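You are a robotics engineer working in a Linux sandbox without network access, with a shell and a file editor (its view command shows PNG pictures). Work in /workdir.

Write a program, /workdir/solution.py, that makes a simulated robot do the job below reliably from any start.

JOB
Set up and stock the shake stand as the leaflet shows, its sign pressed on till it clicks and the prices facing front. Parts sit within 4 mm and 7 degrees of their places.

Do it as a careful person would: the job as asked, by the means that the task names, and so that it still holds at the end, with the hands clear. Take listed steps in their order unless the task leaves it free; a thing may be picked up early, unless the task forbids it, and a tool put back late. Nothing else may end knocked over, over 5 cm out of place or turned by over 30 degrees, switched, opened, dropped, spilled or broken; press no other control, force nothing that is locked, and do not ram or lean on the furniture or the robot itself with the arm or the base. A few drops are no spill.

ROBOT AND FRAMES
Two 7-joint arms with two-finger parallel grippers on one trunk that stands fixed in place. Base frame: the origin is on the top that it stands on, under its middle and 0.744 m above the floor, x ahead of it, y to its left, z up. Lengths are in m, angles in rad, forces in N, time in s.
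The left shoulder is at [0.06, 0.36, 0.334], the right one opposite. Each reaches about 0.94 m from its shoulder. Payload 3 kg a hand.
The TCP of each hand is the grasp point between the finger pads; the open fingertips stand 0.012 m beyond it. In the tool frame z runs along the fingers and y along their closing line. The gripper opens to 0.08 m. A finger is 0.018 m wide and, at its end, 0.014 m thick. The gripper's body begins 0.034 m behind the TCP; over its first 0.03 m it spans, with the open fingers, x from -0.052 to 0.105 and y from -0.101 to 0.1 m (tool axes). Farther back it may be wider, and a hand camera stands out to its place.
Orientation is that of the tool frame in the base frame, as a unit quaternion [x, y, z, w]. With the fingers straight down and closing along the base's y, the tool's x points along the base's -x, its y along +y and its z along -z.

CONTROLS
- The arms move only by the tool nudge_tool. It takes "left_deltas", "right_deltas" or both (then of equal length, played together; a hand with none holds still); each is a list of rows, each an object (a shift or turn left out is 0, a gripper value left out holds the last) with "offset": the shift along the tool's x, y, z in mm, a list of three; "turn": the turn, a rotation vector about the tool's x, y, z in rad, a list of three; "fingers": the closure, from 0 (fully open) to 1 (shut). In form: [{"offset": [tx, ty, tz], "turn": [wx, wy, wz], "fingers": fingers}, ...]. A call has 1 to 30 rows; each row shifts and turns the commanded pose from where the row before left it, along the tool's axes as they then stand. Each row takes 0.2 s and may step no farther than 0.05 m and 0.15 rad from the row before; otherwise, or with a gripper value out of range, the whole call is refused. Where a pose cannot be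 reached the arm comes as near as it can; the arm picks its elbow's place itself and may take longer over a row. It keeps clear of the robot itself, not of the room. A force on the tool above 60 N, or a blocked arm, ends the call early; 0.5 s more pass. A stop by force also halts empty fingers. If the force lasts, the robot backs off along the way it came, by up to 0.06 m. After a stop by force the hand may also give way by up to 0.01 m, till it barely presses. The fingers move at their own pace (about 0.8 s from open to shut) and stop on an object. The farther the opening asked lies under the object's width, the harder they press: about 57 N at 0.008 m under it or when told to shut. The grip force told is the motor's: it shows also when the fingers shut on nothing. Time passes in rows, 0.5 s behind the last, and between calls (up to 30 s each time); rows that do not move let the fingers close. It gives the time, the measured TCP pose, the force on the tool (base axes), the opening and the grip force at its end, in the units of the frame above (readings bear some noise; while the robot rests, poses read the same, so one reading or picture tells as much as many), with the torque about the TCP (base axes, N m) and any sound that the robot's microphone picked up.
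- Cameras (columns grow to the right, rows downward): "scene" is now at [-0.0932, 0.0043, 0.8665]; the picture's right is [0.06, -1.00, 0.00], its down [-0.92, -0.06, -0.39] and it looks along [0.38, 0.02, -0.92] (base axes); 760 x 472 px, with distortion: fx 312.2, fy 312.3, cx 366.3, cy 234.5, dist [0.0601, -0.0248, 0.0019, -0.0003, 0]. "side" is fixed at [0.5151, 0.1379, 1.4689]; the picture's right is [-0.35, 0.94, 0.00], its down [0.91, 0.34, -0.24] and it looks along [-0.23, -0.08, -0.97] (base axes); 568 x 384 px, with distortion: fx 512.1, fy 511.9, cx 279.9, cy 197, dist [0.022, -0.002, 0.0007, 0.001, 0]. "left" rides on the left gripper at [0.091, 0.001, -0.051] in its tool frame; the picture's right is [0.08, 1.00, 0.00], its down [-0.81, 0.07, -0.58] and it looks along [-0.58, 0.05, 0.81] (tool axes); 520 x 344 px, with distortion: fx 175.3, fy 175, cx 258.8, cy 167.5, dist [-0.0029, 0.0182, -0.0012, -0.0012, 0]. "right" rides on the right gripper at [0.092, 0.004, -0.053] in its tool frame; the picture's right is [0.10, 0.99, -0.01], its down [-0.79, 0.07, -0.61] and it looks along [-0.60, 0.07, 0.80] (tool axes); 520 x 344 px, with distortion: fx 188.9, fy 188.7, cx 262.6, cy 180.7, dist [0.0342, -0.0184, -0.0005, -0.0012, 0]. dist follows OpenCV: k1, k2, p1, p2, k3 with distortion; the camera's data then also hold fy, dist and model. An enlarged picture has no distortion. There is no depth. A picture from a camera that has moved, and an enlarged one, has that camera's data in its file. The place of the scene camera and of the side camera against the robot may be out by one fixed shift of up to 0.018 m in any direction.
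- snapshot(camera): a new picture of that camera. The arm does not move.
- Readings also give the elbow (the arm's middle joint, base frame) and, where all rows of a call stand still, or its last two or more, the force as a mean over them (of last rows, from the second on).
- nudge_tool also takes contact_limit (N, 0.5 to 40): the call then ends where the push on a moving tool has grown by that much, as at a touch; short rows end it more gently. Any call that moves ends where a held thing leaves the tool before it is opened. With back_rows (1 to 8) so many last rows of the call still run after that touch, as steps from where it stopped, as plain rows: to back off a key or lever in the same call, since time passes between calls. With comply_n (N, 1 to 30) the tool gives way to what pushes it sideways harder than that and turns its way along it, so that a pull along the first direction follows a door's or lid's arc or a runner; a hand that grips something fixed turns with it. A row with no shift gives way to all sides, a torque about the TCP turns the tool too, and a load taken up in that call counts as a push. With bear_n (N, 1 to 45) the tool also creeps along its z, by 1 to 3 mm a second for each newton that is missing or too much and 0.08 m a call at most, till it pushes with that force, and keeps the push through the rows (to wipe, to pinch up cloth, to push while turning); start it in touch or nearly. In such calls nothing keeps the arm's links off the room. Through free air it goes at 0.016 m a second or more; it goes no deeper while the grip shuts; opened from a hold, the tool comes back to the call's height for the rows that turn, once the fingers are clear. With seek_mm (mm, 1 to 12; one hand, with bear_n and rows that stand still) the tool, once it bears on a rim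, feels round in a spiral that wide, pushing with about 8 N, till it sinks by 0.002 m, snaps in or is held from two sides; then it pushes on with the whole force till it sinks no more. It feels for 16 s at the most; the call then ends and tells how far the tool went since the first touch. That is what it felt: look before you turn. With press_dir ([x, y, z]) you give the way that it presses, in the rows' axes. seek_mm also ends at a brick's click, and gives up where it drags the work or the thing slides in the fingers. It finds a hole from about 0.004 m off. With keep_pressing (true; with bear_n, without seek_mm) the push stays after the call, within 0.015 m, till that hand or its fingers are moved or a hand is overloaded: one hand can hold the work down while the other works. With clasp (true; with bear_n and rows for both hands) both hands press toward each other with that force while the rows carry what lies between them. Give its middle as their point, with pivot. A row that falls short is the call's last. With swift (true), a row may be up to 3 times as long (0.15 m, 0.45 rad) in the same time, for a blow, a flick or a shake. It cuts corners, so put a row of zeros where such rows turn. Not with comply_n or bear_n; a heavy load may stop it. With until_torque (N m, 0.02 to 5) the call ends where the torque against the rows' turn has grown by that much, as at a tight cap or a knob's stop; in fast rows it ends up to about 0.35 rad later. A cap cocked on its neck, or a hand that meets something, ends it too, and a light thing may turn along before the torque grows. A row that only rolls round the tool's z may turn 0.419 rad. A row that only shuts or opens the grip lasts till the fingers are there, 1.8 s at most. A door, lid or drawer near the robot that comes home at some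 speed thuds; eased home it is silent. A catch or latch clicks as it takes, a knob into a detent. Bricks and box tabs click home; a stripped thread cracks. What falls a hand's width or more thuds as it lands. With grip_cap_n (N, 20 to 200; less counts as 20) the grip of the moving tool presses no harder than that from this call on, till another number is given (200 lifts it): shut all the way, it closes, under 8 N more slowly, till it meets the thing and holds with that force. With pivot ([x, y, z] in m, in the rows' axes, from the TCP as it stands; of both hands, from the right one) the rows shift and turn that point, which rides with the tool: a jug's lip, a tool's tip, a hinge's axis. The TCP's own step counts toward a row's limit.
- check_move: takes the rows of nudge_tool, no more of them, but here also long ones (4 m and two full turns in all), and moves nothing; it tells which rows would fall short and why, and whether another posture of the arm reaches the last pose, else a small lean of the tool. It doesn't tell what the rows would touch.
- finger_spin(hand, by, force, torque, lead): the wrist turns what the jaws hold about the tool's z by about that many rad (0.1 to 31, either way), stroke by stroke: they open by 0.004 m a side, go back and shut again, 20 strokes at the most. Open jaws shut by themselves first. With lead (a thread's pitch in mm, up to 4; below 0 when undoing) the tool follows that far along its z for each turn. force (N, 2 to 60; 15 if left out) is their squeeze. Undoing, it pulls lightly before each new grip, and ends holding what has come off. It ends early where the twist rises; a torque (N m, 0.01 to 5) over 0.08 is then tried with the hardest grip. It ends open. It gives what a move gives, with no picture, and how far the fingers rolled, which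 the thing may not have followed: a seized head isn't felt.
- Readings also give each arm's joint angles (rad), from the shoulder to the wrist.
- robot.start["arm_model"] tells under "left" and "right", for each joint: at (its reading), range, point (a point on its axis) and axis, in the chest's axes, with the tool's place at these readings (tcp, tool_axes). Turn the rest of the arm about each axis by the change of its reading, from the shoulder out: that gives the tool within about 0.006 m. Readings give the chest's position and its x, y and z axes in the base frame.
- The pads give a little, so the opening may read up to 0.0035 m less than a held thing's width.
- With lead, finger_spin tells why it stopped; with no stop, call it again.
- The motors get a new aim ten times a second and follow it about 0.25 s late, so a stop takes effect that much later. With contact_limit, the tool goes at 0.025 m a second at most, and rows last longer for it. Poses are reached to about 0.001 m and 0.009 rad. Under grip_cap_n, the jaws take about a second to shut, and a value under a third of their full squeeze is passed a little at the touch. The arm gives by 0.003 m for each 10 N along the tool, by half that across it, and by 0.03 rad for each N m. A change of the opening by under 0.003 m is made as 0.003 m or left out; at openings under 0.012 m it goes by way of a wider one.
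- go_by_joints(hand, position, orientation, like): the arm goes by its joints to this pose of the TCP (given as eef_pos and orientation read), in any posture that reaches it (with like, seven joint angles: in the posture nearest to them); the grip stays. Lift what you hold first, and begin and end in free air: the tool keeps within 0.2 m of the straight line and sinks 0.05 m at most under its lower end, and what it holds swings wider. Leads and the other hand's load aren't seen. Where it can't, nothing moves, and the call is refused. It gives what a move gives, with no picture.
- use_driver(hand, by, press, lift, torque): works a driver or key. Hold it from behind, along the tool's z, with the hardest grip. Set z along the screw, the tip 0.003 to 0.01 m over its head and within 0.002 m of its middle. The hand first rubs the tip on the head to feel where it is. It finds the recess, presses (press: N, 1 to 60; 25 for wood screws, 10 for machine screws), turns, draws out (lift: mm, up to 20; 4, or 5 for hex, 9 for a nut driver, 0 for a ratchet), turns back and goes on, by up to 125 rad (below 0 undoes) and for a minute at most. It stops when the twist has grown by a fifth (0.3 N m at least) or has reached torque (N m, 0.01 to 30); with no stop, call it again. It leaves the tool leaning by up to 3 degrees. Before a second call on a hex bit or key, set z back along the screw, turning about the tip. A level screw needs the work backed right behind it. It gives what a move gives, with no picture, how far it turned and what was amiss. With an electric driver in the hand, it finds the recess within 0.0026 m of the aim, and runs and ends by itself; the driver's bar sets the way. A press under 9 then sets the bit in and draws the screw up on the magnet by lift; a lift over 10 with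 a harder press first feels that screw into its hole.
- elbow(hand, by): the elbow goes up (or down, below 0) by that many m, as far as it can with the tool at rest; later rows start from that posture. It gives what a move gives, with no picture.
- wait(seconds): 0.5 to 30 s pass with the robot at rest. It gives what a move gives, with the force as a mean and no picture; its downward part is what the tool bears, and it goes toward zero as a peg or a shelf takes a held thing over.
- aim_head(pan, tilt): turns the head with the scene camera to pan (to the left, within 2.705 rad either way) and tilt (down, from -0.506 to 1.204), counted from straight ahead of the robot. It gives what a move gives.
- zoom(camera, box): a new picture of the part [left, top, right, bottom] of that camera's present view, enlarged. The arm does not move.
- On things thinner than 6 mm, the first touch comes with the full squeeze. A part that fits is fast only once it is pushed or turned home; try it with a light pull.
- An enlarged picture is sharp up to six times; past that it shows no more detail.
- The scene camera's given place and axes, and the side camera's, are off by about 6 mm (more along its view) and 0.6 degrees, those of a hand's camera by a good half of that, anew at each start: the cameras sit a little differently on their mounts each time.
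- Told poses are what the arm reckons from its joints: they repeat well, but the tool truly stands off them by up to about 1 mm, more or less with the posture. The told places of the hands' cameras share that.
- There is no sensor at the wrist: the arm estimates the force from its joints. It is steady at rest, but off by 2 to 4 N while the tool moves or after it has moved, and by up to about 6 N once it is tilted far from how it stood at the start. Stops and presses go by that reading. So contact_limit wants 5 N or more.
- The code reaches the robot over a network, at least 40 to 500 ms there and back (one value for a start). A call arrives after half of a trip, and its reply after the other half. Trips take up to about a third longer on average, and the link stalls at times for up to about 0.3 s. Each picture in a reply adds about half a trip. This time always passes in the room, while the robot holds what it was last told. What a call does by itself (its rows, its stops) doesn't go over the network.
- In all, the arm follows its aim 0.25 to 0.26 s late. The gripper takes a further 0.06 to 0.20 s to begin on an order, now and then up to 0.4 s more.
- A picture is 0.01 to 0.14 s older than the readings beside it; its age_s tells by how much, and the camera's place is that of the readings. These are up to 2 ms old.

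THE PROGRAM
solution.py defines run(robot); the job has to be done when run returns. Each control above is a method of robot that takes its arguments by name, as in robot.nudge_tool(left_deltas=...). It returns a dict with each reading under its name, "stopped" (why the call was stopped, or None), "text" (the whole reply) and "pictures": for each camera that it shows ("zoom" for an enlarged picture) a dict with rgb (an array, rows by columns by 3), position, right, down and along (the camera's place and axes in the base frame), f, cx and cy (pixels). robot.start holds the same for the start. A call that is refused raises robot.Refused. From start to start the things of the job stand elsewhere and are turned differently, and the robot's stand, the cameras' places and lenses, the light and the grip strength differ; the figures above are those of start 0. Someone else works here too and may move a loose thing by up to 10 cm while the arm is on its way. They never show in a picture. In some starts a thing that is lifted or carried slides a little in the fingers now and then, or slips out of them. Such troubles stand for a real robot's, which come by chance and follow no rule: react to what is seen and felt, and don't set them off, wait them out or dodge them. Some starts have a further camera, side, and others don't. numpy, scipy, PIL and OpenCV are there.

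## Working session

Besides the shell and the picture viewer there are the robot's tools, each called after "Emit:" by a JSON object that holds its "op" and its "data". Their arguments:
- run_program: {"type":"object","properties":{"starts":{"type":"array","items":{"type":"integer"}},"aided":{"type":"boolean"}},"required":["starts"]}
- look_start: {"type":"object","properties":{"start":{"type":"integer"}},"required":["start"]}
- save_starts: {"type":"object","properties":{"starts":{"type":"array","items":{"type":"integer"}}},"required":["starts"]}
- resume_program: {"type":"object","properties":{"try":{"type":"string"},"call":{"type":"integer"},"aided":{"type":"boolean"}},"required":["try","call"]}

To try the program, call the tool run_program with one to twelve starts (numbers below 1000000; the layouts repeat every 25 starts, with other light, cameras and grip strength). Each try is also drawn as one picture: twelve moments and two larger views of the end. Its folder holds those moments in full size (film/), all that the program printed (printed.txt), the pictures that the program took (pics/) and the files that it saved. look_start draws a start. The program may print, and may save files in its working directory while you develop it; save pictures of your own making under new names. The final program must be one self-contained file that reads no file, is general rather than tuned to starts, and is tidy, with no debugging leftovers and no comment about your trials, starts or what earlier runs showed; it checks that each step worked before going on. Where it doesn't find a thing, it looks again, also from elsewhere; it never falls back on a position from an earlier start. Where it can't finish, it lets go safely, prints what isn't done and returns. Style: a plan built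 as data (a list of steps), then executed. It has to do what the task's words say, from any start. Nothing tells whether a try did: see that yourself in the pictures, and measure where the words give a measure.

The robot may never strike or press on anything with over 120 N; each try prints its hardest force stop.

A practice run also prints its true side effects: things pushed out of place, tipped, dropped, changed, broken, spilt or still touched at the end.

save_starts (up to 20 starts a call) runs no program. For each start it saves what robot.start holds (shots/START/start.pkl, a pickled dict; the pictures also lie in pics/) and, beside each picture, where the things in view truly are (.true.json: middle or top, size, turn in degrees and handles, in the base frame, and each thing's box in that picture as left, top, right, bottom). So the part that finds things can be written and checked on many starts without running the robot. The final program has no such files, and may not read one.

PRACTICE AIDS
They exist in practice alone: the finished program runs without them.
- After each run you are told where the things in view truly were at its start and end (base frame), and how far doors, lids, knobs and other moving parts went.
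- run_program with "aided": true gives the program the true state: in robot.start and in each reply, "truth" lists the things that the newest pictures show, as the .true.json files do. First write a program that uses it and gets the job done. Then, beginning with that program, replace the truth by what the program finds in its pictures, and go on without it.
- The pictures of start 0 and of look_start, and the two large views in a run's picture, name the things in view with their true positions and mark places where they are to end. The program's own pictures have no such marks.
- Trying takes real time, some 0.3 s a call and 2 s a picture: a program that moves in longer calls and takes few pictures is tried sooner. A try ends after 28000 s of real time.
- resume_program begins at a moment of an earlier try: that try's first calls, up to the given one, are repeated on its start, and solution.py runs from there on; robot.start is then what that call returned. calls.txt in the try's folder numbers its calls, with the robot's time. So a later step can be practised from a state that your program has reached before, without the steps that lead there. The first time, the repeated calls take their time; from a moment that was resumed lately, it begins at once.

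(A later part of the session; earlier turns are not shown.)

```bash
cd /workdir && cat src/40_views.py src/45_things.py src/47_fit.py
```

```text
# ---------------------------------------------------------------------------
# Pictures, and edges in them
# ---------------------------------------------------------------------------

class View:
    """A picture with its camera. The mount is the camera's true pose against the told one."""

    def __init__(self, camera, picture, mount, covers=()):
        self.camera, self.rgb, self.covers = camera, picture["rgb"], list(covers)
        self.told = shift(*picture["position"])
        axes = np.array([picture["right"], picture["down"], picture["along"]]).T
        self.told[:3, :3] = Rotation.from_matrix(axes).as_matrix()
        self.pose = self.told @ mount
        self.focal = np.array([picture["f"], picture.get("fy", picture["f"])])
        self.centre = np.array([picture["cx"], picture["cy"]])
        self.lens = np.array(picture.get("dist", np.zeros(5)), float)
        self.size = np.array(self.rgb.shape[1::-1])
        self.image = self.rgb.astype(np.float32)

    @cached_property
    def grain(self):
        """The contrast that the picture shows where there is no edge."""
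        slopes = ndimage.gaussian_filter(self.image, (2.5, 0.8, 0), order=(0, 1, 0))
        return 0.1 + np.percentile(np.sqrt((slopes ** 2).mean(axis=2)), 40)

    @property
    def eye(self):
        return self.pose[:3, 3]

    def pixels(self, local):
        """Pixels of points given in the camera's frame."""
        x, y = (local[..., k] / np.maximum(local[..., 2], 1e-3) for k in (0, 1))
        k1, k2, p1, p2, _ = self.lens
        square = np.minimum(x * x + y * y, ((self.size / 1.8 / self.focal) ** 2).sum())
        radial = 1 + k1 * square + k2 * square ** 2
        bent = (x * radial + 2 * p1 * x * y + p2 * (square + 2 * x * x),
                y * radial + 2 * p2 * x * y + p1 * (square + 2 * y * y))
        return np.stack(bent, axis=-1) * self.focal + self.centre

    def project(self, points):
        return self.pixels(apply(inverse(self.pose), points))

    def rays(self, pixels):
        matrix = np.array([[self.focal[0], 0, self.centre[0]], [0, self.focal[1], self.centre[1]], [0, 0, 1]])
        flat = cv2.undistortPoints(np.array(pixels, float).reshape(-1, 1, 2), matrix, self.lens)[:, 0]
        return np.c_[flat, np.ones(len(flat))] @ self.pose[:3, :3].T

    def frames(self, points, border=2):
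        """Which points fall within the picture."""
        local = apply(inverse(self.pose), points)
        pixels = self.pixels(local)
        return (local[..., 2] > 0.01) & ((pixels >= border) & (pixels <= self.size - 1 - border)).all(axis=-1)

    def shows(self, points, solids=(), depth=0.0):
        """Which points are within the picture and hidden neither by the robot nor by the solids."""
        return self.frames(points) & ~Obstacles([*self.covers, *solids]).hide(self.eye, points, depth)

    def sample(self, pixels, image=None):
        """Colours at an array of pixels with two or more axes before the last."""
        grid = pixels.reshape(len(pixels), -1, 2).astype(np.float32)
        colours = cv2.remap(self.image if image is None else image, grid, None, cv2.INTER_LINEAR,
                            borderMode=cv2.BORDER_REPLICATE)
        return colours.reshape(pixels.shape[:-1] + colours.shape[2:])

    def colours(self, points):
        return self.sample(self.project(points))


PIECE = 7.0


def outline(*corners, closed=False, piece=PIECE):
    """Cuts a polyline (mm) into short pieces, each given by its two ends (m)."""
    corners = np.array(corners + corners[:1] if closed else corners, float)
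    pieces = []
    for a, b in zip(corners, corners[1:]):
        stops = np.linspace(a, b, max(1, round(np.linalg.norm(b - a) / piece)) + 1)
        pieces += zip(stops, stops[1:])
    return np.array(pieces) * MM


def rectangle(xs, ys, z):
    return outline((xs[0], ys[0], z), (xs[1], ys[0], z), (xs[1], ys[1], z), (xs[0], ys[1], z), closed=True)


class EdgeScan:
    """The contrast in a view across pieces of edge, in steps up to a reach (m) to both sides."""

    def __init__(self, view, pieces, reach):
        ends = view.project(pieces)
        along = ends[:, 1] - ends[:, 0]
        across = unit(along[:, ::-1] * [1, -1])
        pixel = apply(inverse(view.pose), pieces.mean(axis=1))[:, 2] / view.focal[0]
        self.step = np.maximum(pixel, 0.2 * MM)
        stride = (self.step / pixel)[:, None]
        self.middles, self.normals = view.project(pieces.mean(axis=1)), across / stride
        self.span = int(np.ceil(reach / self.step.min())) + 3
        steps = np.arange(-self.span, self.span + 1)
        grid = (self.middles[:, None, None] + steps[:, None, None] * (across * stride)[:, None, None]
                + np.linspace(-0.42, 0.42, 9)[:, None] * along[:, None, None])
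        profile = view.sample(grid).mean(axis=2)
        self.slopes = ndimage.gaussian_filter1d(profile, 0.8, axis=1, order=1, mode="nearest")
        self.contrast = np.sqrt((self.slopes ** 2).mean(axis=2))
        self.contrast[~((grid[:, :, 4] >= 1) & (grid[:, :, 4] <= view.size - 2)).all(axis=2)] = 0
        before, here, after = self.contrast[:, :-2], self.contrast[:, 1:-1], self.contrast[:, 2:]
        peak = (here > before) & (here >= after) & (here > 2.5 * view.grain) & (before > 0) & (after > 0)
        self.offsets = steps[1:-1] + 0.5 * peak * (before - after) / np.minimum(before - 2 * here + after, -1e-6)
        self.strength = peak * here ** 2 / (here ** 2 + (5 * view.grain) ** 2)

    def nearest(self, offsets, width):
        """For each piece, the likeliest edge near its offset (steps), and that edge's weight."""
        away = np.abs(self.offsets - offsets[:, None]) / np.maximum(width / self.step, 0.5)[:, None]
        best = np.arange(len(away)), (self.strength * np.exp(-0.5 * away ** 2)).argmax(axis=1)
        return self.offsets[best], self.strength[best] * (away[best] < 2.5)

    def score(self, offsets, width):
        """How well the pieces lie on edges when they are displaced by offsets (tries, pieces)."""
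        blur = max(width / np.median(self.step), 0.8)
        steps = np.arange(-int(3 * blur), int(3 * blur) + 1)
        ridge = ndimage.grey_dilation(self.strength, structure=-0.25 * (steps[None] / blur) ** 2)
        columns = np.clip(np.rint(offsets).astype(int) + self.span - 1, 0, ridge.shape[1] - 1)
        return ridge[np.arange(len(ridge)), columns].sum(axis=-1)


# ---------------------------------------------------------------------------
# The things of the job, in mm at their nominal size. Each has its origin in
# the middle of its underside, its width along x and its front toward -y.
# ---------------------------------------------------------------------------

FLOOR = 14.4
LANES = (-60.0, 0.0, 60.0)
ROWS = {"back": 30.6, "front": -23.4}
PANEL_SLOT = 71.55
TICKET_SLOT = -71.3
TRAY_MIDDLE = 3.6
CLIP_DEPTH = 12.0
RACK_FLOOR = 6.0
HALF_TURN = turn(z=np.pi)


@dataclass
class Shape:
    solids: list
    edges: np.ndarray
    height: float
    turns: int = 1
    flanks: tuple = ()

    def symmetries(self):
        return [turn(z=2 * np.pi * k / self.turns) for k in range(self.turns)]

    def edges_seen_from(self, eye):
        """The edges, with the outlines of round flanks as an eye in the shape's frame sees them."""
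        edges = [self.edges]
        for (radius, low, high), side in itertools.product(self.flanks, (-1, 1)):
            angle = np.arctan2(eye[1], eye[0]) + side * np.arccos(min(1.0, radius * MM / np.hypot(*eye[:2])))
            foot = radius * np.cos(angle), radius * np.sin(angle)
            edges.append(outline((*foot, low), (*foot, high)))
        return np.concatenate(edges)


def plate_edges(x, y, low, high, corner=0.0):
    """The edges of an upright plate of half width x and half thickness y, with rounded top corners."""
    arc = [(x - corner * (1 - np.cos(a)), high - corner * (1 - np.sin(a)))
           for a in np.linspace(0, np.pi / 2, 5 if corner else 1)]
    rim = [(x, low), *arc, *[(-u, v) for u, v in arc[::-1]], (-x, low)]
    edges = [outline(*[(u, side, v) for u, v in rim], closed=True) for side in (-y, y)]
    edges += [outline((u, -0.8 * y, v), (u, 0.8 * y, v), piece=y / 2) for u, v in rim if v == low or not corner]
    return np.concatenate(edges)


def ring(radius, z):
    angles = np.linspace(0, 2 * np.pi, 28, endpoint=False)
    return outline(*[(radius * np.cos(a), radius * np.sin(a), z) for a in angles], closed=True)


def base_edges():
    edges = [outline((-93.9, -50.5, 48), (-93.9, 78.6, 48), (93.9, 78.6, 48), (93.9, -50.5, 48)),
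             outline((-88.7, -50.5, 48), (-88.7, 57.7, 48), (88.7, 57.7, 48), (88.7, -50.5, 48)),
             outline((-93.9, -61.3, 26), (-93.9, -80.3, 26), (93.9, -80.3, 26), (93.9, -61.3, 26)),
             rectangle((-93.9, 93.9), (-61.3, -50.5), 40), rectangle((-88.7, 88.7), (-50.5, 57.7), FLOOR)]
    edges += [outline((x, 78.6, FLOOR), (x, 78.6, 48)) for x in (-93.9, 93.9)]
    edges += [rectangle((x - 25.1, x + 25.1), (-75.3, -67.3), 26) for x in LANES]
    return np.concatenate(edges)


SHAPES = {
    "base": Shape([box((-100, 100), (-83, 83), (0, FLOOR)), box((-93.9, 93.9), (57.7, 78.6), (0, 48)),
                   box((-93.9, 93.9), (-61.3, -50.5), (0, 40)), box((-93.9, 93.9), (-80.3, -60), (0, 26)),
                   box((-93.9, -88.7), (-50.5, 70), (0, 48)), box((88.7, 93.9), (-50.5, 70), (0, 48))],
                  base_edges(), 48),
    "rack": Shape([box((-150, 150), (-72, 72), (0, 18))], rectangle((-150, 150), (-72, 72), 18), 18),
    "panel": Shape([box((-88, 88), (-1.5, 1.5), (0, 150))], plate_edges(88, 1.5, 0, 150), 150, 2),
    "sign": Shape([box((-92, 92), (-5, 5), (0, 15)), box((-92, 92), (-2, 2), (0, 58))],
                  np.concatenate([plate_edges(92, 2, 15, 58), plate_edges(92, 5, 0, 15)]), 58, 2),
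    "divider": Shape([box((-60, 60), (-1.5, 1.5), (0, 58))], plate_edges(60, 1.5, 0, 58, 13), 58, 2),
    "ticket": Shape([box((-23, 23), (-2, 2), (0, 42))], plate_edges(23, 2, 0, 42), 42),
    "bottle": Shape([drum(25, (0, 90)), drum(21, (0, 100)), drum(17, (0, 124))], ring(17, 124), 124, 12,
                    flanks=((25, 8, 80), (17, 109, 123))),
}


@dataclass(eq=False)
class Thing:
    kind: str
    pose: np.ndarray
    colour: str = ""

    @property
    def shape(self):
        return SHAPES[self.kind]

    def solids(self, scale, pose=None):
        return [solid.placed(self.pose if pose is None else pose, scale) for solid in self.shape.solids]


# ---------------------------------------------------------------------------
# Fitting shapes to the edges in pictures
# ---------------------------------------------------------------------------

def spread(x=0.0, y=0.0, z=0.0, lean=0.0, roll=0.0, yaw=0.0, size=0.0):
    """How unsure a thing's pose is along its own axes (mm, degrees), and its size (a share)."""
    return np.array([x * MM, y * MM, z * MM, *np.radians([lean, roll, yaw]), size])


def moved(pose, scale, change):
    """The matrix that takes a shape's points into the room after a change of its pose and size."""
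    return pose @ small_motion(change) @ np.diag([scale * (1 + change[6])] * 3 + [1])


class Match:
    """The pieces of a shape's edges that a view shows, paired with edges in the picture."""

    def __init__(self, view, shape, placing, solids, reach):
        self.view = view
        scale = np.linalg.norm(placing[:3, 0])
        pieces = shape.edges_seen_from(apply(np.linalg.inv(placing), view.eye))
        own = [solid.placed(placing @ np.diag([1 / scale] * 3 + [1]), scale) for solid in shape.solids]
        ends = apply(placing, pieces)
        lengths = np.linalg.norm(np.diff(view.project(ends), axis=1)[:, 0], axis=1)
        shown = view.shows(ends.mean(axis=1), own + list(solids), 0.0003) & (lengths > 0.6)
        self.points = pieces[shown].mean(axis=1)
        self.scan = EdgeScan(view, ends[shown], reach) if shown.sum() >= 6 else None
        self.found = self.weights = None

    def offsets(self, placing, camera=None):
        """How far the pieces lie across their scanned places, in steps, for another placing."""
        camera = self.view.pose if camera is None else camera
        pixels = self.view.pixels(apply(inverse(camera) @ placing, self.points))
        return ((pixels - self.scan.middles) * self.scan.normals).sum(axis=1)

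    def pair(self, placing, width):
        self.found, self.weights = self.scan.nearest(self.offsets(placing), width)

    def misses(self, placing, camera=None):
        """The weighted distances of the pieces from their paired edges."""
        blur = np.maximum(0.3 * MM / self.scan.step, 0.5)
        return (self.offsets(placing, camera) - self.found) * self.weights / blur


def solve(misses, spreads, start=None):
    """The values, each within about its spread of zero, that make the misses least; outliers count little."""
    free = np.flatnonzero(spreads)
    values = np.zeros(len(spreads)) if start is None else start.copy()
    for _ in range(3):
        now = misses(values)
        slopes = np.array([(misses(values + step) - now) / 1e-3 for step in 1e-3 * np.diag(spreads)[free]]).T
        step = np.zeros(len(free))
        for softness in (9.0, 3.0, 1.0, 1.0):
            weighted = slopes.T / (1 + (now + slopes @ step) ** 2 / softness)
            step = -np.linalg.solve(weighted @ slopes + np.eye(len(free)),
                                    weighted @ now + values[free] / spreads[free])
        values[free] += step * spreads[free]
    return values


def search(matches, pose, scale, spreads):
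    """The change of pose, within about three spreads, that lays most of the shape on edges."""
    slopes = [np.array([match.offsets(moved(pose, scale, 0.1 * step)) / 0.1 for step in np.diag(spreads)])
              for match in matches]
    travel = np.concatenate([s * match.scan.step for match, s in zip(matches, slopes)], axis=1)
    sways, ways = np.linalg.eigh(travel @ travel.T / travel.shape[1])
    sways = np.sqrt(np.maximum(sways, 1e-14))
    chance = np.random.default_rng(0)
    tries = np.zeros((1, 7))
    for sway in np.geomspace(1.4 * sways.max(), min(0.15 * MM, sways.max()), 7):
        kept, tries = tries, np.repeat(tries, 2400 // len(tries), axis=0)
        widths = np.minimum(sway / sways, 1.4) * chance.choice([0.3, 1.0], size=(len(tries), 7))
        tries = np.concatenate([kept, tries + (chance.normal(size=tries.shape) * widths) @ ways.T * (spreads > 0)])
        scores = sum(m.scan.score(tries @ s, max(0.3 * sway, 0.3 * MM)) for m, s in zip(matches, slopes))
        tries = tries[np.argsort(0.2 * (tries ** 2).sum(axis=1) - scores)[:30]]
    return tries[0] * spreads


@dataclass
class Fit:
    """A fitted pose and size, with the share of the shape's shown edges that the pictures bear out."""
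    pose: np.ndarray
    scale: float
    share: float = 0.0
    matches: tuple = ()


def fit(views, shape, pose, scale, spreads, solids=()):
    """Fits a shape to the views, starting from a pose that is unsure by the spreads."""
    def matched(change, reach):
        matches = [Match(view, shape, moved(pose, scale, change), solids, reach) for view in views]
        return [match for match in matches if match.scan]

    extent = np.abs(shape.edges).max()
    matches = matched(np.zeros(7), 0.002 + 3 * np.linalg.norm([*spreads[:3], *(0.7 * extent * spreads[3:])]))
    if not matches:
        return Fit(pose, scale)
    change = search(matches, pose, scale, spreads)
    matches = matched(change, 0.005)
    if not matches:
        return Fit(pose, scale)
    for width in (0.9 * MM, 0.5 * MM, 0.35 * MM):
        for match in matches:
            match.pair(moved(pose, scale, change), width)
        change = solve(lambda c: np.concatenate([m.misses(moved(pose, scale, c)) for m in matches]),
                       spreads, change)
    share = np.mean(np.concatenate([match.weights for match in matches]) > 0.3)
    return Fit(pose @ small_motion(change), scale * (1 + change[6]), share, matches)


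def calibrate(matches, pose, scale, mounts):
    """From matches of the base seen from many sides: its pose, its size and the cameras' mounts."""
    cameras = sorted({match.view.camera for match in matches})

    def mount(values, camera):
        return mounts[camera] @ small_motion(values[7 + 6 * cameras.index(camera):])

    def misses(values):
        sags = values[7 + 6 * len(cameras):].reshape(-1, 3)
        return np.concatenate([m.misses(moved(pose, scale, values),
                                        shift(*sag) @ m.view.told @ mount(values, m.view.camera))
                               for m, sag in zip(matches, sags)])

    spreads = np.concatenate([spread(20, 20, 15, 0, 0, 5, 0.08), *[spread(3, 3, 3, 0.4, 0.4, 0.4)[:6]] * len(cameras),
                              [0.15 * MM] * 3 * len(matches)])
    values = solve(misses, spreads, solve(lambda v: misses(v) / 8, spreads))
    return (pose @ small_motion(values), scale * (1 + values[6]),
            {**mounts, **{camera: mount(values, camera) for camera in cameras}})
```

```bash
cd /workdir && cat src/50_rig.py src/60_motion.py src/65_scene.py src/70_grasps.py
```

```text
# ---------------------------------------------------------------------------
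# The robot's controls
# ---------------------------------------------------------------------------

FULL_OPENING = 0.08


class Rig:
    """Calls the robot and keeps its latest readings."""

    def __init__(self, robot):
        self.robot = robot
        self.readings = robot.start
        self.arms = {hand: Arm(hand, robot.start) for hand in HANDS}
        self.trunk = Obstacles(trunk_solids(self.arms.values()))
        self.feet = Obstacles(feet_solids(self.arms.values()))
        self.aims = {hand: self.pose(hand) for hand in HANDS}

    def call(self, control, **arguments):
        try:
            reply = getattr(self.robot, control)(**arguments)
        except self.robot.Refused as refusal:
            raise Trouble(f"{control} was refused: {refusal}") from refusal
        if "left_eef_pos" in reply:
            self.readings = reply
        return reply

    def pose(self, hand):
        pose = shift(*self.readings[f"{hand}_eef_pos"])
        pose[:3, :3] = Rotation.from_quat(self.readings[f"{hand}_orientation"]).as_matrix()
        return pose

    def joints(self, hand):
        return np.array(self.readings[f"{hand}_joint angles"])

    def opening(self, hand):
        return self.readings[f"{hand}_opening"]

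    def force(self, hand):
        return np.array(self.readings[f"{hand}_contact_force"])

    @staticmethod
    def rows(start, poses, speed):
        """Rows that lead through the poses at about that speed."""
        rows = []
        for pose in poses:
            distance, angle = gap_between(start, pose)
            count = int(max(distance / (0.2 * speed), angle / 0.12)) + 1
            stages = [blend(start, pose, k / count) for k in range(count + 1)]
            for a, b in zip(stages, stages[1:]):
                step = inverse(a) @ b
                rows.append({"offset": (step[:3, 3] / MM).tolist(), "turn": rotation_vector(step).tolist()})
            start = pose
        return rows

    def nudge(self, hand, rows, **options):
        return self.call("nudge_tool", **{f"{hand}_deltas": rows}, **options)

    def glide(self, hand, *poses, speed=0.1, **options):
        """Moves the tool straight through the poses; tells whether nothing stopped it."""
        rows = self.rows(self.aims[hand], poses, speed) + [{}]
        for first in range(0, len(rows), 30):
            if self.nudge(hand, rows[first:first + 30], **options)["stopped"]:
                self.aims[hand] = self.pose(hand)
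                return False
        return self.arrived(hand, poses[-1])

    def arrived(self, hand, aim):
        distance, angle = gap_between(self.pose(hand), aim)
        there = distance < 0.004 and angle < 0.03
        self.aims[hand] = aim if there else self.pose(hand)
        return there

    def swing(self, hand, goal, halvings=3):
        """Moves straight by the joints, in legs that keep the tool near a straight line."""
        arm, start = self.arms[hand], self.joints(hand)
        track = arm.frames(np.linspace(start, goal, 13))[:, 7, :3, 3]
        bulge = np.linalg.norm(track - np.linspace(track[0], track[-1], 13), axis=1).max()
        if not halvings or (bulge < 0.15 and track[:, 2].min() > track[[0, -1], 2].min() - 0.035):
            pose = arm.tool(goal)
            try:
                reply = self.call("go_by_joints", hand=hand, position=pose[:3, 3].tolist(), like=goal.tolist(),
                                  orientation=Rotation.from_matrix(pose[:3, :3]).as_quat().tolist())
            except Trouble:
                if not halvings:
                    raise
            else:
                if not self.arrived(hand, pose) and reply["stopped"]:
                    raise Trouble(f"the {hand} arm was stopped: {reply['stopped']}")
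                return
        self.swing(hand, (start + goal) / 2, halvings - 1)
        self.swing(hand, goal, halvings - 1)

    def set_opening(self, hand, opening, **options):
        closure = float(np.clip(1 - opening / FULL_OPENING, 0, 1))
        self.nudge(hand, [{"fingers": closure}, {}], **options)


# ---------------------------------------------------------------------------
# Free space and paths
# ---------------------------------------------------------------------------

SELF_GAP = 0.012
FOLD_GAP = 0.032
LINK_GAP = 0.012
TRAVEL_GAP = 0.022
JOINT_SLACK = 0.04
JOINT_WEIGHT = np.array([1.0, 1.0, 0.8, 0.8, 0.5, 0.5, 0.25])
LINK_RADII = LINK_BALLS[:, 4] * MM


def ball_gaps(points_a, radii_a, points_b, radii_b):
    """Least gap between two sets of balls, for each posture."""
    square = ((points_a ** 2).sum(-1)[..., :, None] + (points_b ** 2).sum(-1)[..., None, :]
              - 2 * points_a @ np.swapaxes(points_b, -1, -2))
    return (np.sqrt(np.maximum(square, 0)) - radii_a[:, None] - radii_b).min(axis=(-1, -2))


def carried_points(tools, points):
    return points @ np.swapaxes(tools[:, :3, :3], 1, 2) + tools[:, None, :3, 3]


class Space:
    """The room that one arm has, with a given opening and load, among given solids."""

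    def __init__(self, rig, hand, solids, opening, load=(), other_joints=None):
        self.arm = rig.arms[hand]
        self.things, self.trunk, self.feet = Obstacles(solids), rig.trunk, rig.feet
        self.bare = np.concatenate([HAND_BALLS, finger_balls(opening)])
        balls = np.concatenate([self.bare, *[np.pad(solid.points(), ((0, 0), (0, 1))) for solid in load]])
        self.points, self.radii = balls[:, :3], balls[:, 3]
        other = other_hand(hand)
        frames = rig.arms[other].frames(rig.joints(other) if other_joints is None else other_joints)
        other_balls = np.concatenate([HAND_BALLS[HAND_BALLS[:, 3] > 0.015], [[0, 0, -0.03, 0.06]]])
        self.other_points = np.concatenate([Arm.balls(frames)[0], apply(frames[0, 7], other_balls[:, :3])])
        self.other_radii = np.concatenate([LINK_RADII, other_balls[:, 3]])

    def hand_gap(self, poses):
        """Gap from the hand and its load to the things, for each tool pose."""
        points = carried_points(np.reshape(poses, (-1, 4, 4)), self.points)
        return (self.things.distance(points) - self.radii).min(axis=1)

    def hand_trunk_gap(self, poses):
        points = carried_points(np.reshape(poses, (-1, 4, 4)), self.points)
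        return (self.trunk.distance(points) - self.radii).min(axis=1)

    def link_gaps(self, frames):
        """Gaps from the links to the things, and from the arm to the rest of the robot."""
        links, hand = Arm.balls(frames), carried_points(frames[:, 7], self.points)
        number = LINK_BALLS[:, 0]
        moving, wrist, shoulder = number >= 3, number >= 5, number <= 2
        far_from_hand = (number <= 4) | ((number == 5) & (LINK_BALLS[:, 3] < -100))
        to_things = (self.things.distance(links[:, moving]) - LINK_RADII[moving]).min(axis=1)
        to_robot = np.minimum.reduce([
            (self.trunk.distance(links[:, moving]) - LINK_RADII[moving]).min(axis=1),
            ball_gaps(links[:, wrist], LINK_RADII[wrist], links[:, shoulder], LINK_RADII[shoulder]),
            ball_gaps(hand, self.radii, links[:, far_from_hand], LINK_RADII[far_from_hand]),
            ball_gaps(links, LINK_RADII, self.other_points, self.other_radii) - 0.015,
            ball_gaps(hand, self.radii, self.other_points, self.other_radii) - 0.015])
        return to_things, to_robot

    def fold_gap(self, frames):
        """Gap from the forearm and the bare hand to the shoulder and the arms' feet."""
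        links, number = Arm.balls(frames), LINK_BALLS[:, 0]
        points = np.concatenate([links[:, number >= 5], carried_points(frames[:, 7], self.bare[:, :3])], axis=1)
        radii = np.concatenate([LINK_RADII[number >= 5], self.bare[:, 3] + 0.01])
        return np.minimum(ball_gaps(points, radii, links[:, number <= 2], LINK_RADII[number <= 2]),
                          (self.feet.distance(points) - radii).min(axis=1))

    def travel_room(self, joints):
        """How much more room each posture has than free travel needs."""
        frames = self.arm.frames(joints)
        to_things, to_robot = self.link_gaps(frames)
        return np.minimum.reduce([np.minimum(to_things, self.hand_gap(frames[:, 7])) - TRAVEL_GAP,
                                  np.minimum(to_robot, self.hand_trunk_gap(frames[:, 7])) - SELF_GAP,
                                  self.fold_gap(frames) - FOLD_GAP])

    def best_posture(self, poses, near=None, travel=True):
        """The best way through a chain of close poses: its cost, and its posture at the last."""
        if self.hand_trunk_gap(poses).min() < SELF_GAP:
            return np.inf, None
        joints = self.arm.postures(poses[0])
        joints = joints[self.arm.slack(joints) > JOINT_SLACK]
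        joints = joints[np.unique(np.round(joints / 0.2), axis=0, return_index=True)[1]]
        strain = np.zeros(len(joints))
        for pose in poses:
            if len(joints):
                joints, reached = self.arm.follow(joints, pose)
                strain = np.maximum(strain, self.strain(joints))
                keep = reached & np.isfinite(strain)
                joints, strain = joints[keep], strain[keep]
        if travel and len(joints):
            keep = self.travel_room(joints) > -0.006
            joints, strain = joints[keep], strain[keep]
        if not len(joints):
            return np.inf, None
        cost = strain + 0.25 * joints[:, 2] ** 2 + 0.1 * joints[:, 0] ** 2 + 0.06 * joints[:, 4] ** 2
        if near is not None:
            cost = cost + 0.25 * np.linalg.norm((joints - near) * JOINT_WEIGHT, axis=1)
        return cost.min(), joints[np.argmin(cost)]

    def strain(self, joints):
        """A cost that grows as a posture nears an obstacle, a joint's end or a stretched arm."""
        to_things, to_robot = self.link_gaps(self.arm.frames(joints))
        spare = np.array([(to_things - LINK_GAP) / 0.025, (to_robot - SELF_GAP) / 0.02,
                          (self.arm.slack(joints) - JOINT_SLACK) / 0.15, (joints[:, 3] - 0.75) / 0.4])
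        return np.where(spare.min(axis=0) < 0, np.inf, 1.5 * (np.maximum(1 - spare, 0) ** 2).sum(axis=0))

    def passes(self, a, b, need):
        count = int(np.abs((b - a) * JOINT_WEIGHT).sum() / 0.05) + 2
        samples = np.linspace(a, b, count)
        return all(self.travel_room(part).min() >= need for part in (samples[::6], samples))

    def path(self, start, goal):
        """Postures that lead from start to goal by straight joint moves, or None."""
        need = min(0.0, self.travel_room(np.array([start, goal])).min() - 0.002)
        if self.passes(start, goal, need):
            return [start, goal]
        trees = [self.raised(end, need) for end in (start, goal)]
        pairs = itertools.product(range(len(trees[0])), range(len(trees[1])))
        for i, j in sorted(pairs, key=sum):
            if self.passes(trees[0][i][-1], trees[1][j][-1], need):
                return self.shortened(trees[0][i] + trees[1][j][::-1], need)
        chance = np.random.default_rng(0)
        for attempt in range(600):
            centre = start + (goal - start) * chance.random()
            aim = centre + chance.normal(size=7) * (0.4 + attempt / 300)
            aim = np.clip(aim, self.arm.low + 0.15, self.arm.high - 0.15)
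            if self.travel_room(aim)[0] < 0.01:
                continue
            grown = [self.grow(tree, aim, need) for tree in trees]
            if all(grown):
                return self.shortened(trees[0][-1] + trees[1][-1][-2::-1], need)
        return None

    def raised(self, joints, need):
        """Routes that lift the tool straight up from a posture."""
        routes = [[joints]]
        for _ in range(4):
            last = routes[-1][-1]
            (higher,), (reached,) = self.arm.follow(last, shift(z=0.06) @ self.arm.tool(last))
            if not reached or self.arm.slack(higher) < JOINT_SLACK or not self.passes(last, higher, need):
                break
            routes.append(routes[-1] + [higher])
        return routes

    def grow(self, routes, aim, need):
        """Extends the nearest route toward the aim; tells whether it got there."""
        route = min(routes, key=lambda r: np.linalg.norm((r[-1] - aim) * JOINT_WEIGHT))
        for share in (1.0, 0.5, 0.2):
            end = route[-1] + (aim - route[-1]) * share
            if self.passes(route[-1], end, need):
                routes.append(route + [end])
                return share == 1.0
        return False

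    def shortened(self, route, need):
        short, at = [route[0]], 0
        while at < len(route) - 1:
            at = next(k for k in range(len(route) - 1, at, -1)
                      if k == at + 1 or self.passes(route[at], route[k], need))
            short.append(route[at])
        return short


def other_hand(hand):
    return HANDS[1 - HANDS.index(hand)]


# ---------------------------------------------------------------------------
# What is known of the table, and looking at it
# ---------------------------------------------------------------------------

PARKED = np.array([-1.2, -0.3, 0.0, 2.1, 0.0, 1.3, 0.0])
LOOK_TILT = 0.35


def direction(azimuth, elevation):
    azimuth, elevation = np.radians([azimuth, elevation])
    return np.array([np.cos(azimuth) * np.cos(elevation), np.sin(azimuth) * np.cos(elevation), np.sin(elevation)])


def all_round(*elevations, step=45):
    return [direction(azimuth, elevation) for elevation in elevations for azimuth in range(0, 360, step)]


class Scene:
    """The things found so far, the cameras that look at them and the arms' ways between them."""

    def __init__(self, rig):
        self.rig = rig
        self.scale, self.table = 1.0, -0.005
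        self.things = []
        self.room = [box((-500, 1000), (-1500, 1500), (-100, 170)), box((420, 1000), (-1500, 1500), (0, 290))]
        self.mounts = {camera: np.eye(4) for camera in (*HANDS, "scene")}
        self.viewfinders = {hand: View(hand, rig.call("snapshot", camera=hand)["pictures"][hand], np.eye(4))
                            for hand in HANDS}
        self.brackets = {hand: inverse(rig.pose(hand)) @ self.viewfinders[hand].told for hand in HANDS}
        self.held = {}

    def every(self, kind):
        return [thing for thing in self.things if thing.kind == kind]

    def the(self, kind):
        return self.every(kind)[0]

    def on(self, thing, x=0.0, y=0.0, z=0.0):
        """The pose of a place on a thing, given in the mm of its shape."""
        return thing.pose @ shift(*np.array([x, y, z]) * self.scale * MM)

    def points(self, thing):
        return np.concatenate([solid.points(0.04) for solid in thing.solids(self.scale)])

    def solids(self, without=()):
        for hand, (part, grip) in self.held.items():
            part.pose = self.rig.pose(hand) @ inverse(grip)
        return [solid for thing in self.things if thing not in without for solid in thing.solids(self.scale)]

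    def space(self, hand):
        part, grip = self.held.get(hand, (None, None))
        load = part.solids(self.scale, inverse(grip)) if part else ()
        return Space(self.rig, hand, self.room + self.solids([part]), self.rig.opening(hand), load)

    def travel(self, hand, joints):
        if np.abs(self.rig.joints(hand) - joints).max() < 0.04:
            return
        route = self.space(hand).path(self.rig.joints(hand), joints)
        if route is None:
            raise Trouble(f"the {hand} arm has no free way")
        for posture in route[1:]:
            self.rig.swing(hand, posture)

    def park(self, *hands):
        for hand in hands:
            self.travel(hand, PARKED)

    def covers(self, camera):
        """The parts of the robot that may stand in a camera's way."""
        solids = trunk_solids(self.rig.arms.values())
        for hand, arm in self.rig.arms.items():
            parts = HAND_SOLIDS + finger_solids(self.rig.opening(hand))
            if hand != camera:
                parts = parts + CAMERA_SOLIDS
            solids += [part.grown(2 * MM).placed(self.rig.pose(hand)) for part in parts]
            balls = zip(Arm.balls(arm.frames(self.rig.joints(hand)))[0], LINK_BALLS)
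            solids += [Solid(shift(*middle), np.full(3, ball[4] * MM), True) for middle, ball in balls
                       if hand != camera or ball[0] < 5]
        return solids

    def picture(self, camera, points=None, margin=0.012):
        """A new view: the camera's whole picture, or one enlarged to the points."""
        if points is None:
            picture = self.rig.call("snapshot", camera=camera)["pictures"][camera]
            self.viewfinders[camera] = View(camera, picture, self.mounts[camera])
        else:
            finder = self.viewfinders[camera]
            if camera in HANDS:
                finder.pose = self.rig.pose(camera) @ self.brackets[camera] @ self.mounts[camera]
            pixels = finder.project(points)
            pad = margin * finder.focal[0] / np.linalg.norm(points - finder.eye, axis=1).mean()
            low, high = np.clip([pixels.min(axis=0) - pad, pixels.max(axis=0) + pad], 0, finder.size)
            half = finder.size / 2 * np.clip(((high - low) / finder.size).max(), 1 / 6, 1)
            middle = np.clip((low + high) / 2, half, finder.size - half)
            frame = np.concatenate([middle - half, middle + half]).tolist()
            picture = self.rig.call("zoom", camera=camera, box=frame)["pictures"]["zoom"]
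        return View(camera, picture, self.mounts[camera], self.covers(camera))

    def viewpoints(self, hand, points, directions, distance, hiding=(), rolls=8):
        """Postures from which the hand's camera sees the points: (cost, joints, camera pose), best first."""
        space, found = self.space(hand), []
        middle = (points.min(axis=0) + points.max(axis=0)) / 2
        in_the_way = Obstacles([*hiding, *trunk_solids(self.rig.arms.values())])
        for way in directions:
            hidden = in_the_way.hide(middle + distance * way, points, 0.5 * MM).mean()
            if hidden > 0.8:
                continue
            eye = (shift(*middle) @ turn(z=np.arctan2(way[1], way[0])) @ turn(y=np.arccos(way[2]))
                   @ shift(z=distance) @ FINGERS_DOWN)
            for roll in np.linspace(0, 2 * np.pi, rolls, endpoint=False):
                tool = eye @ turn(z=roll) @ turn(y=LOOK_TILT) @ shift(*-self.brackets[hand][:3, 3])
                if space.hand_gap(tool)[0] > TRAVEL_GAP:
                    cost, joints = space.best_posture([tool], self.rig.joints(hand))
                    if joints is not None:
                        found.append((cost + 6 * hidden, joints, tool @ self.brackets[hand]))
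        return sorted(found, key=lambda viewpoint: viewpoint[0])

    def view_from(self, hand, joints, points=None, margin=0.012):
        self.travel(hand, joints)
        self.rig.call("wait", seconds=0.5)
        return self.picture(hand, points, margin)

    def look_at(self, hand, points, directions, distance=0.25, hiding=(), margin=0.012):
        """Takes the hand's camera to where it sees the points from one of the directions."""
        for farther in (0.0, 0.1, 0.2):
            viewpoints = self.viewpoints(hand, points, directions, distance + farther, hiding)
            if viewpoints:
                return self.view_from(hand, viewpoints[0][1], points, margin)
        raise Trouble(f"the {hand} camera finds no place to look from")

    def measure(self, thing, views, spreads, least=0.6):
        """Fits a thing's pose to the views; tells whether it is there."""
        found = fit(views, thing.shape, thing.pose, self.scale, spreads, self.solids([thing]))
        if found.share >= least:
            thing.pose = found.pose
        return found.share >= least

    def unlike_views(self, hand, thing):
        """Views of a thing from near and far, each from a side and at a slant unlike the others."""
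        points, hiding, used = self.points(thing), self.solids([thing]), []

        def merit(viewpoint):
            cost, _, camera = viewpoint
            return min((0.5 * gap_between(camera, other)[1] + 2 * np.linalg.norm(camera[2, :3] - other[2, :3])
                        + np.linalg.norm(camera[:3, 2] - other[:3, 2]) for other in used), default=0) - 0.25 * cost

        for distance, count in ((0.36, 2), (0.21, 3)):
            viewpoints = self.viewpoints(hand, points, all_round(50, 68, step=60), distance, hiding)
            for _ in range(min(count, len(viewpoints))):
                viewpoints.sort(key=merit)
                _, joints, camera = viewpoints.pop()
                used.append(camera)
                yield self.view_from(hand, joints, points)

    def calibrate_cameras(self):
        """Learns the cameras' mounts, the table's height and the parts' size from views of the base."""
        base, matches = self.the("base"), []
        for hand in HANDS[::-1]:
            self.park(other_hand(hand))
            for view in self.unlike_views(hand, base):
                found = Fit(base.pose, self.scale)
                for spreads in (spread(7, 7, yaw=3, size=0.05), spread(2, 2, 0, 0.4, 0.4, 1, 0.015)):
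                    found = fit([view], base.shape, found.pose, found.scale, spreads, self.solids([base]))
                if found.share > 0.8:
                    matches += found.matches
            if sum(match.view.camera == hand for match in matches) < 3:
                raise Trouble(f"the {hand} camera cannot make out the base")
        base.pose, self.scale, self.mounts = calibrate(matches, base.pose, self.scale, self.mounts)
        self.table = base.pose[2, 3]
        for thing in self.things:
            thing.pose[2, 3] = self.table


# ---------------------------------------------------------------------------
# Choosing how to take a part from where it is to where it goes
# ---------------------------------------------------------------------------

HAND_GAP = 0.0025


@dataclass
class Grip:
    """The tool's pose in the part's frame, the width that it holds and how much it opens to take it."""
    pose: np.ndarray
    width: float
    opening: float
    cost: float


def grips_of(kind, scale):
    """The ways to hold a part from above, best first."""
    top = SHAPES[kind].height * scale
    if kind == "ticket":
        width, spare, depth, turns, offsets, steepest = 46, 10, 6, (90, -90), (0,), 70
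    elif kind == "bottle":
        width, spare, depth, turns, offsets, steepest = 34, 22, 9, (0,), (0,), 50
    else:
        width, spare, depth, turns, steepest = 3.5, 17, 13, (0,), 50
        offsets = (0, -20, 20, -40, 40) if kind == "divider" else (0, -25, 25)
    own = Obstacles([solid.placed(np.eye(4), scale) for solid in SHAPES[kind].solids])
    grips = []
    for about, offset, tilt in itertools.product(turns, offsets, range(-steepest, steepest + 1, 5 if kind == "ticket" else 10)):
        pose = (shift(offset * MM, 0, (top - depth) * MM) @ turn(z=np.radians(about)) @ FINGERS_DOWN
                @ turn(y=np.radians(tilt)) @ shift(z=-0.007 if kind == "ticket" else -0.003))
        if (own.distance(apply(pose, HAND_BALLS[:, :3])) - HAND_BALLS[:, 3]).min() > HAND_GAP:
            cost = (tilt / 45) ** 2 + abs(offset) / (80 if kind == "divider" else 20)
            grips.append(Grip(pose, width * scale * MM, (width * scale + spare) * MM, cost))
    return sorted(grips, key=lambda grip: grip.cost)


@dataclass
class Approach:
    """A way in to a tool pose: offsets from that pose outward, and the posture at the outer end."""
    cost: float = np.inf
    turn: np.ndarray = None
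    offsets: list = None
    joints: np.ndarray = None


def best_approach(empty, loaded, pose, turns, grip, rise=0.0, away=np.zeros(3), near=None):
    """The best way to a part's pose for the empty and the loaded hand, over the part's like turns.

    Its last stretch, of the given rise, is straight down; above that it slants toward away.
    """
    best = Approach()
    heights = np.arange(0, 0.2, 0.01)
    offsets = np.outer(heights, UP) + np.outer(np.clip(heights - rise, 0, 0.04), away)
    for own_turn in turns:
        poses = np.array([pose @ own_turn @ grip.pose] * len(offsets))
        poses[:, :3, 3] += offsets
        if empty.hand_gap(poses[0])[0] < HAND_GAP:
            continue
        gaps = empty.hand_gap(poses)
        free = (np.minimum(gaps, loaded.hand_gap(poses)) > TRAVEL_GAP) & (heights > max(rise, 0.055))
        top = free.argmax()
        if not top or gaps[:top].min() < HAND_GAP:
            continue
        cost, joints = loaded.best_posture(poses[[*range(0, top, 4), top]], near)
        cost += max(0.0, 1 - gaps[:top].min() / 0.008)
        if cost < best.cost:
            corners = sorted({0, int(np.ceil(rise / 0.01)), min(top, int(np.ceil(rise / 0.01)) + 4), top})
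            best = Approach(cost, own_turn, list(offsets[corners]), joints)
    return best
```

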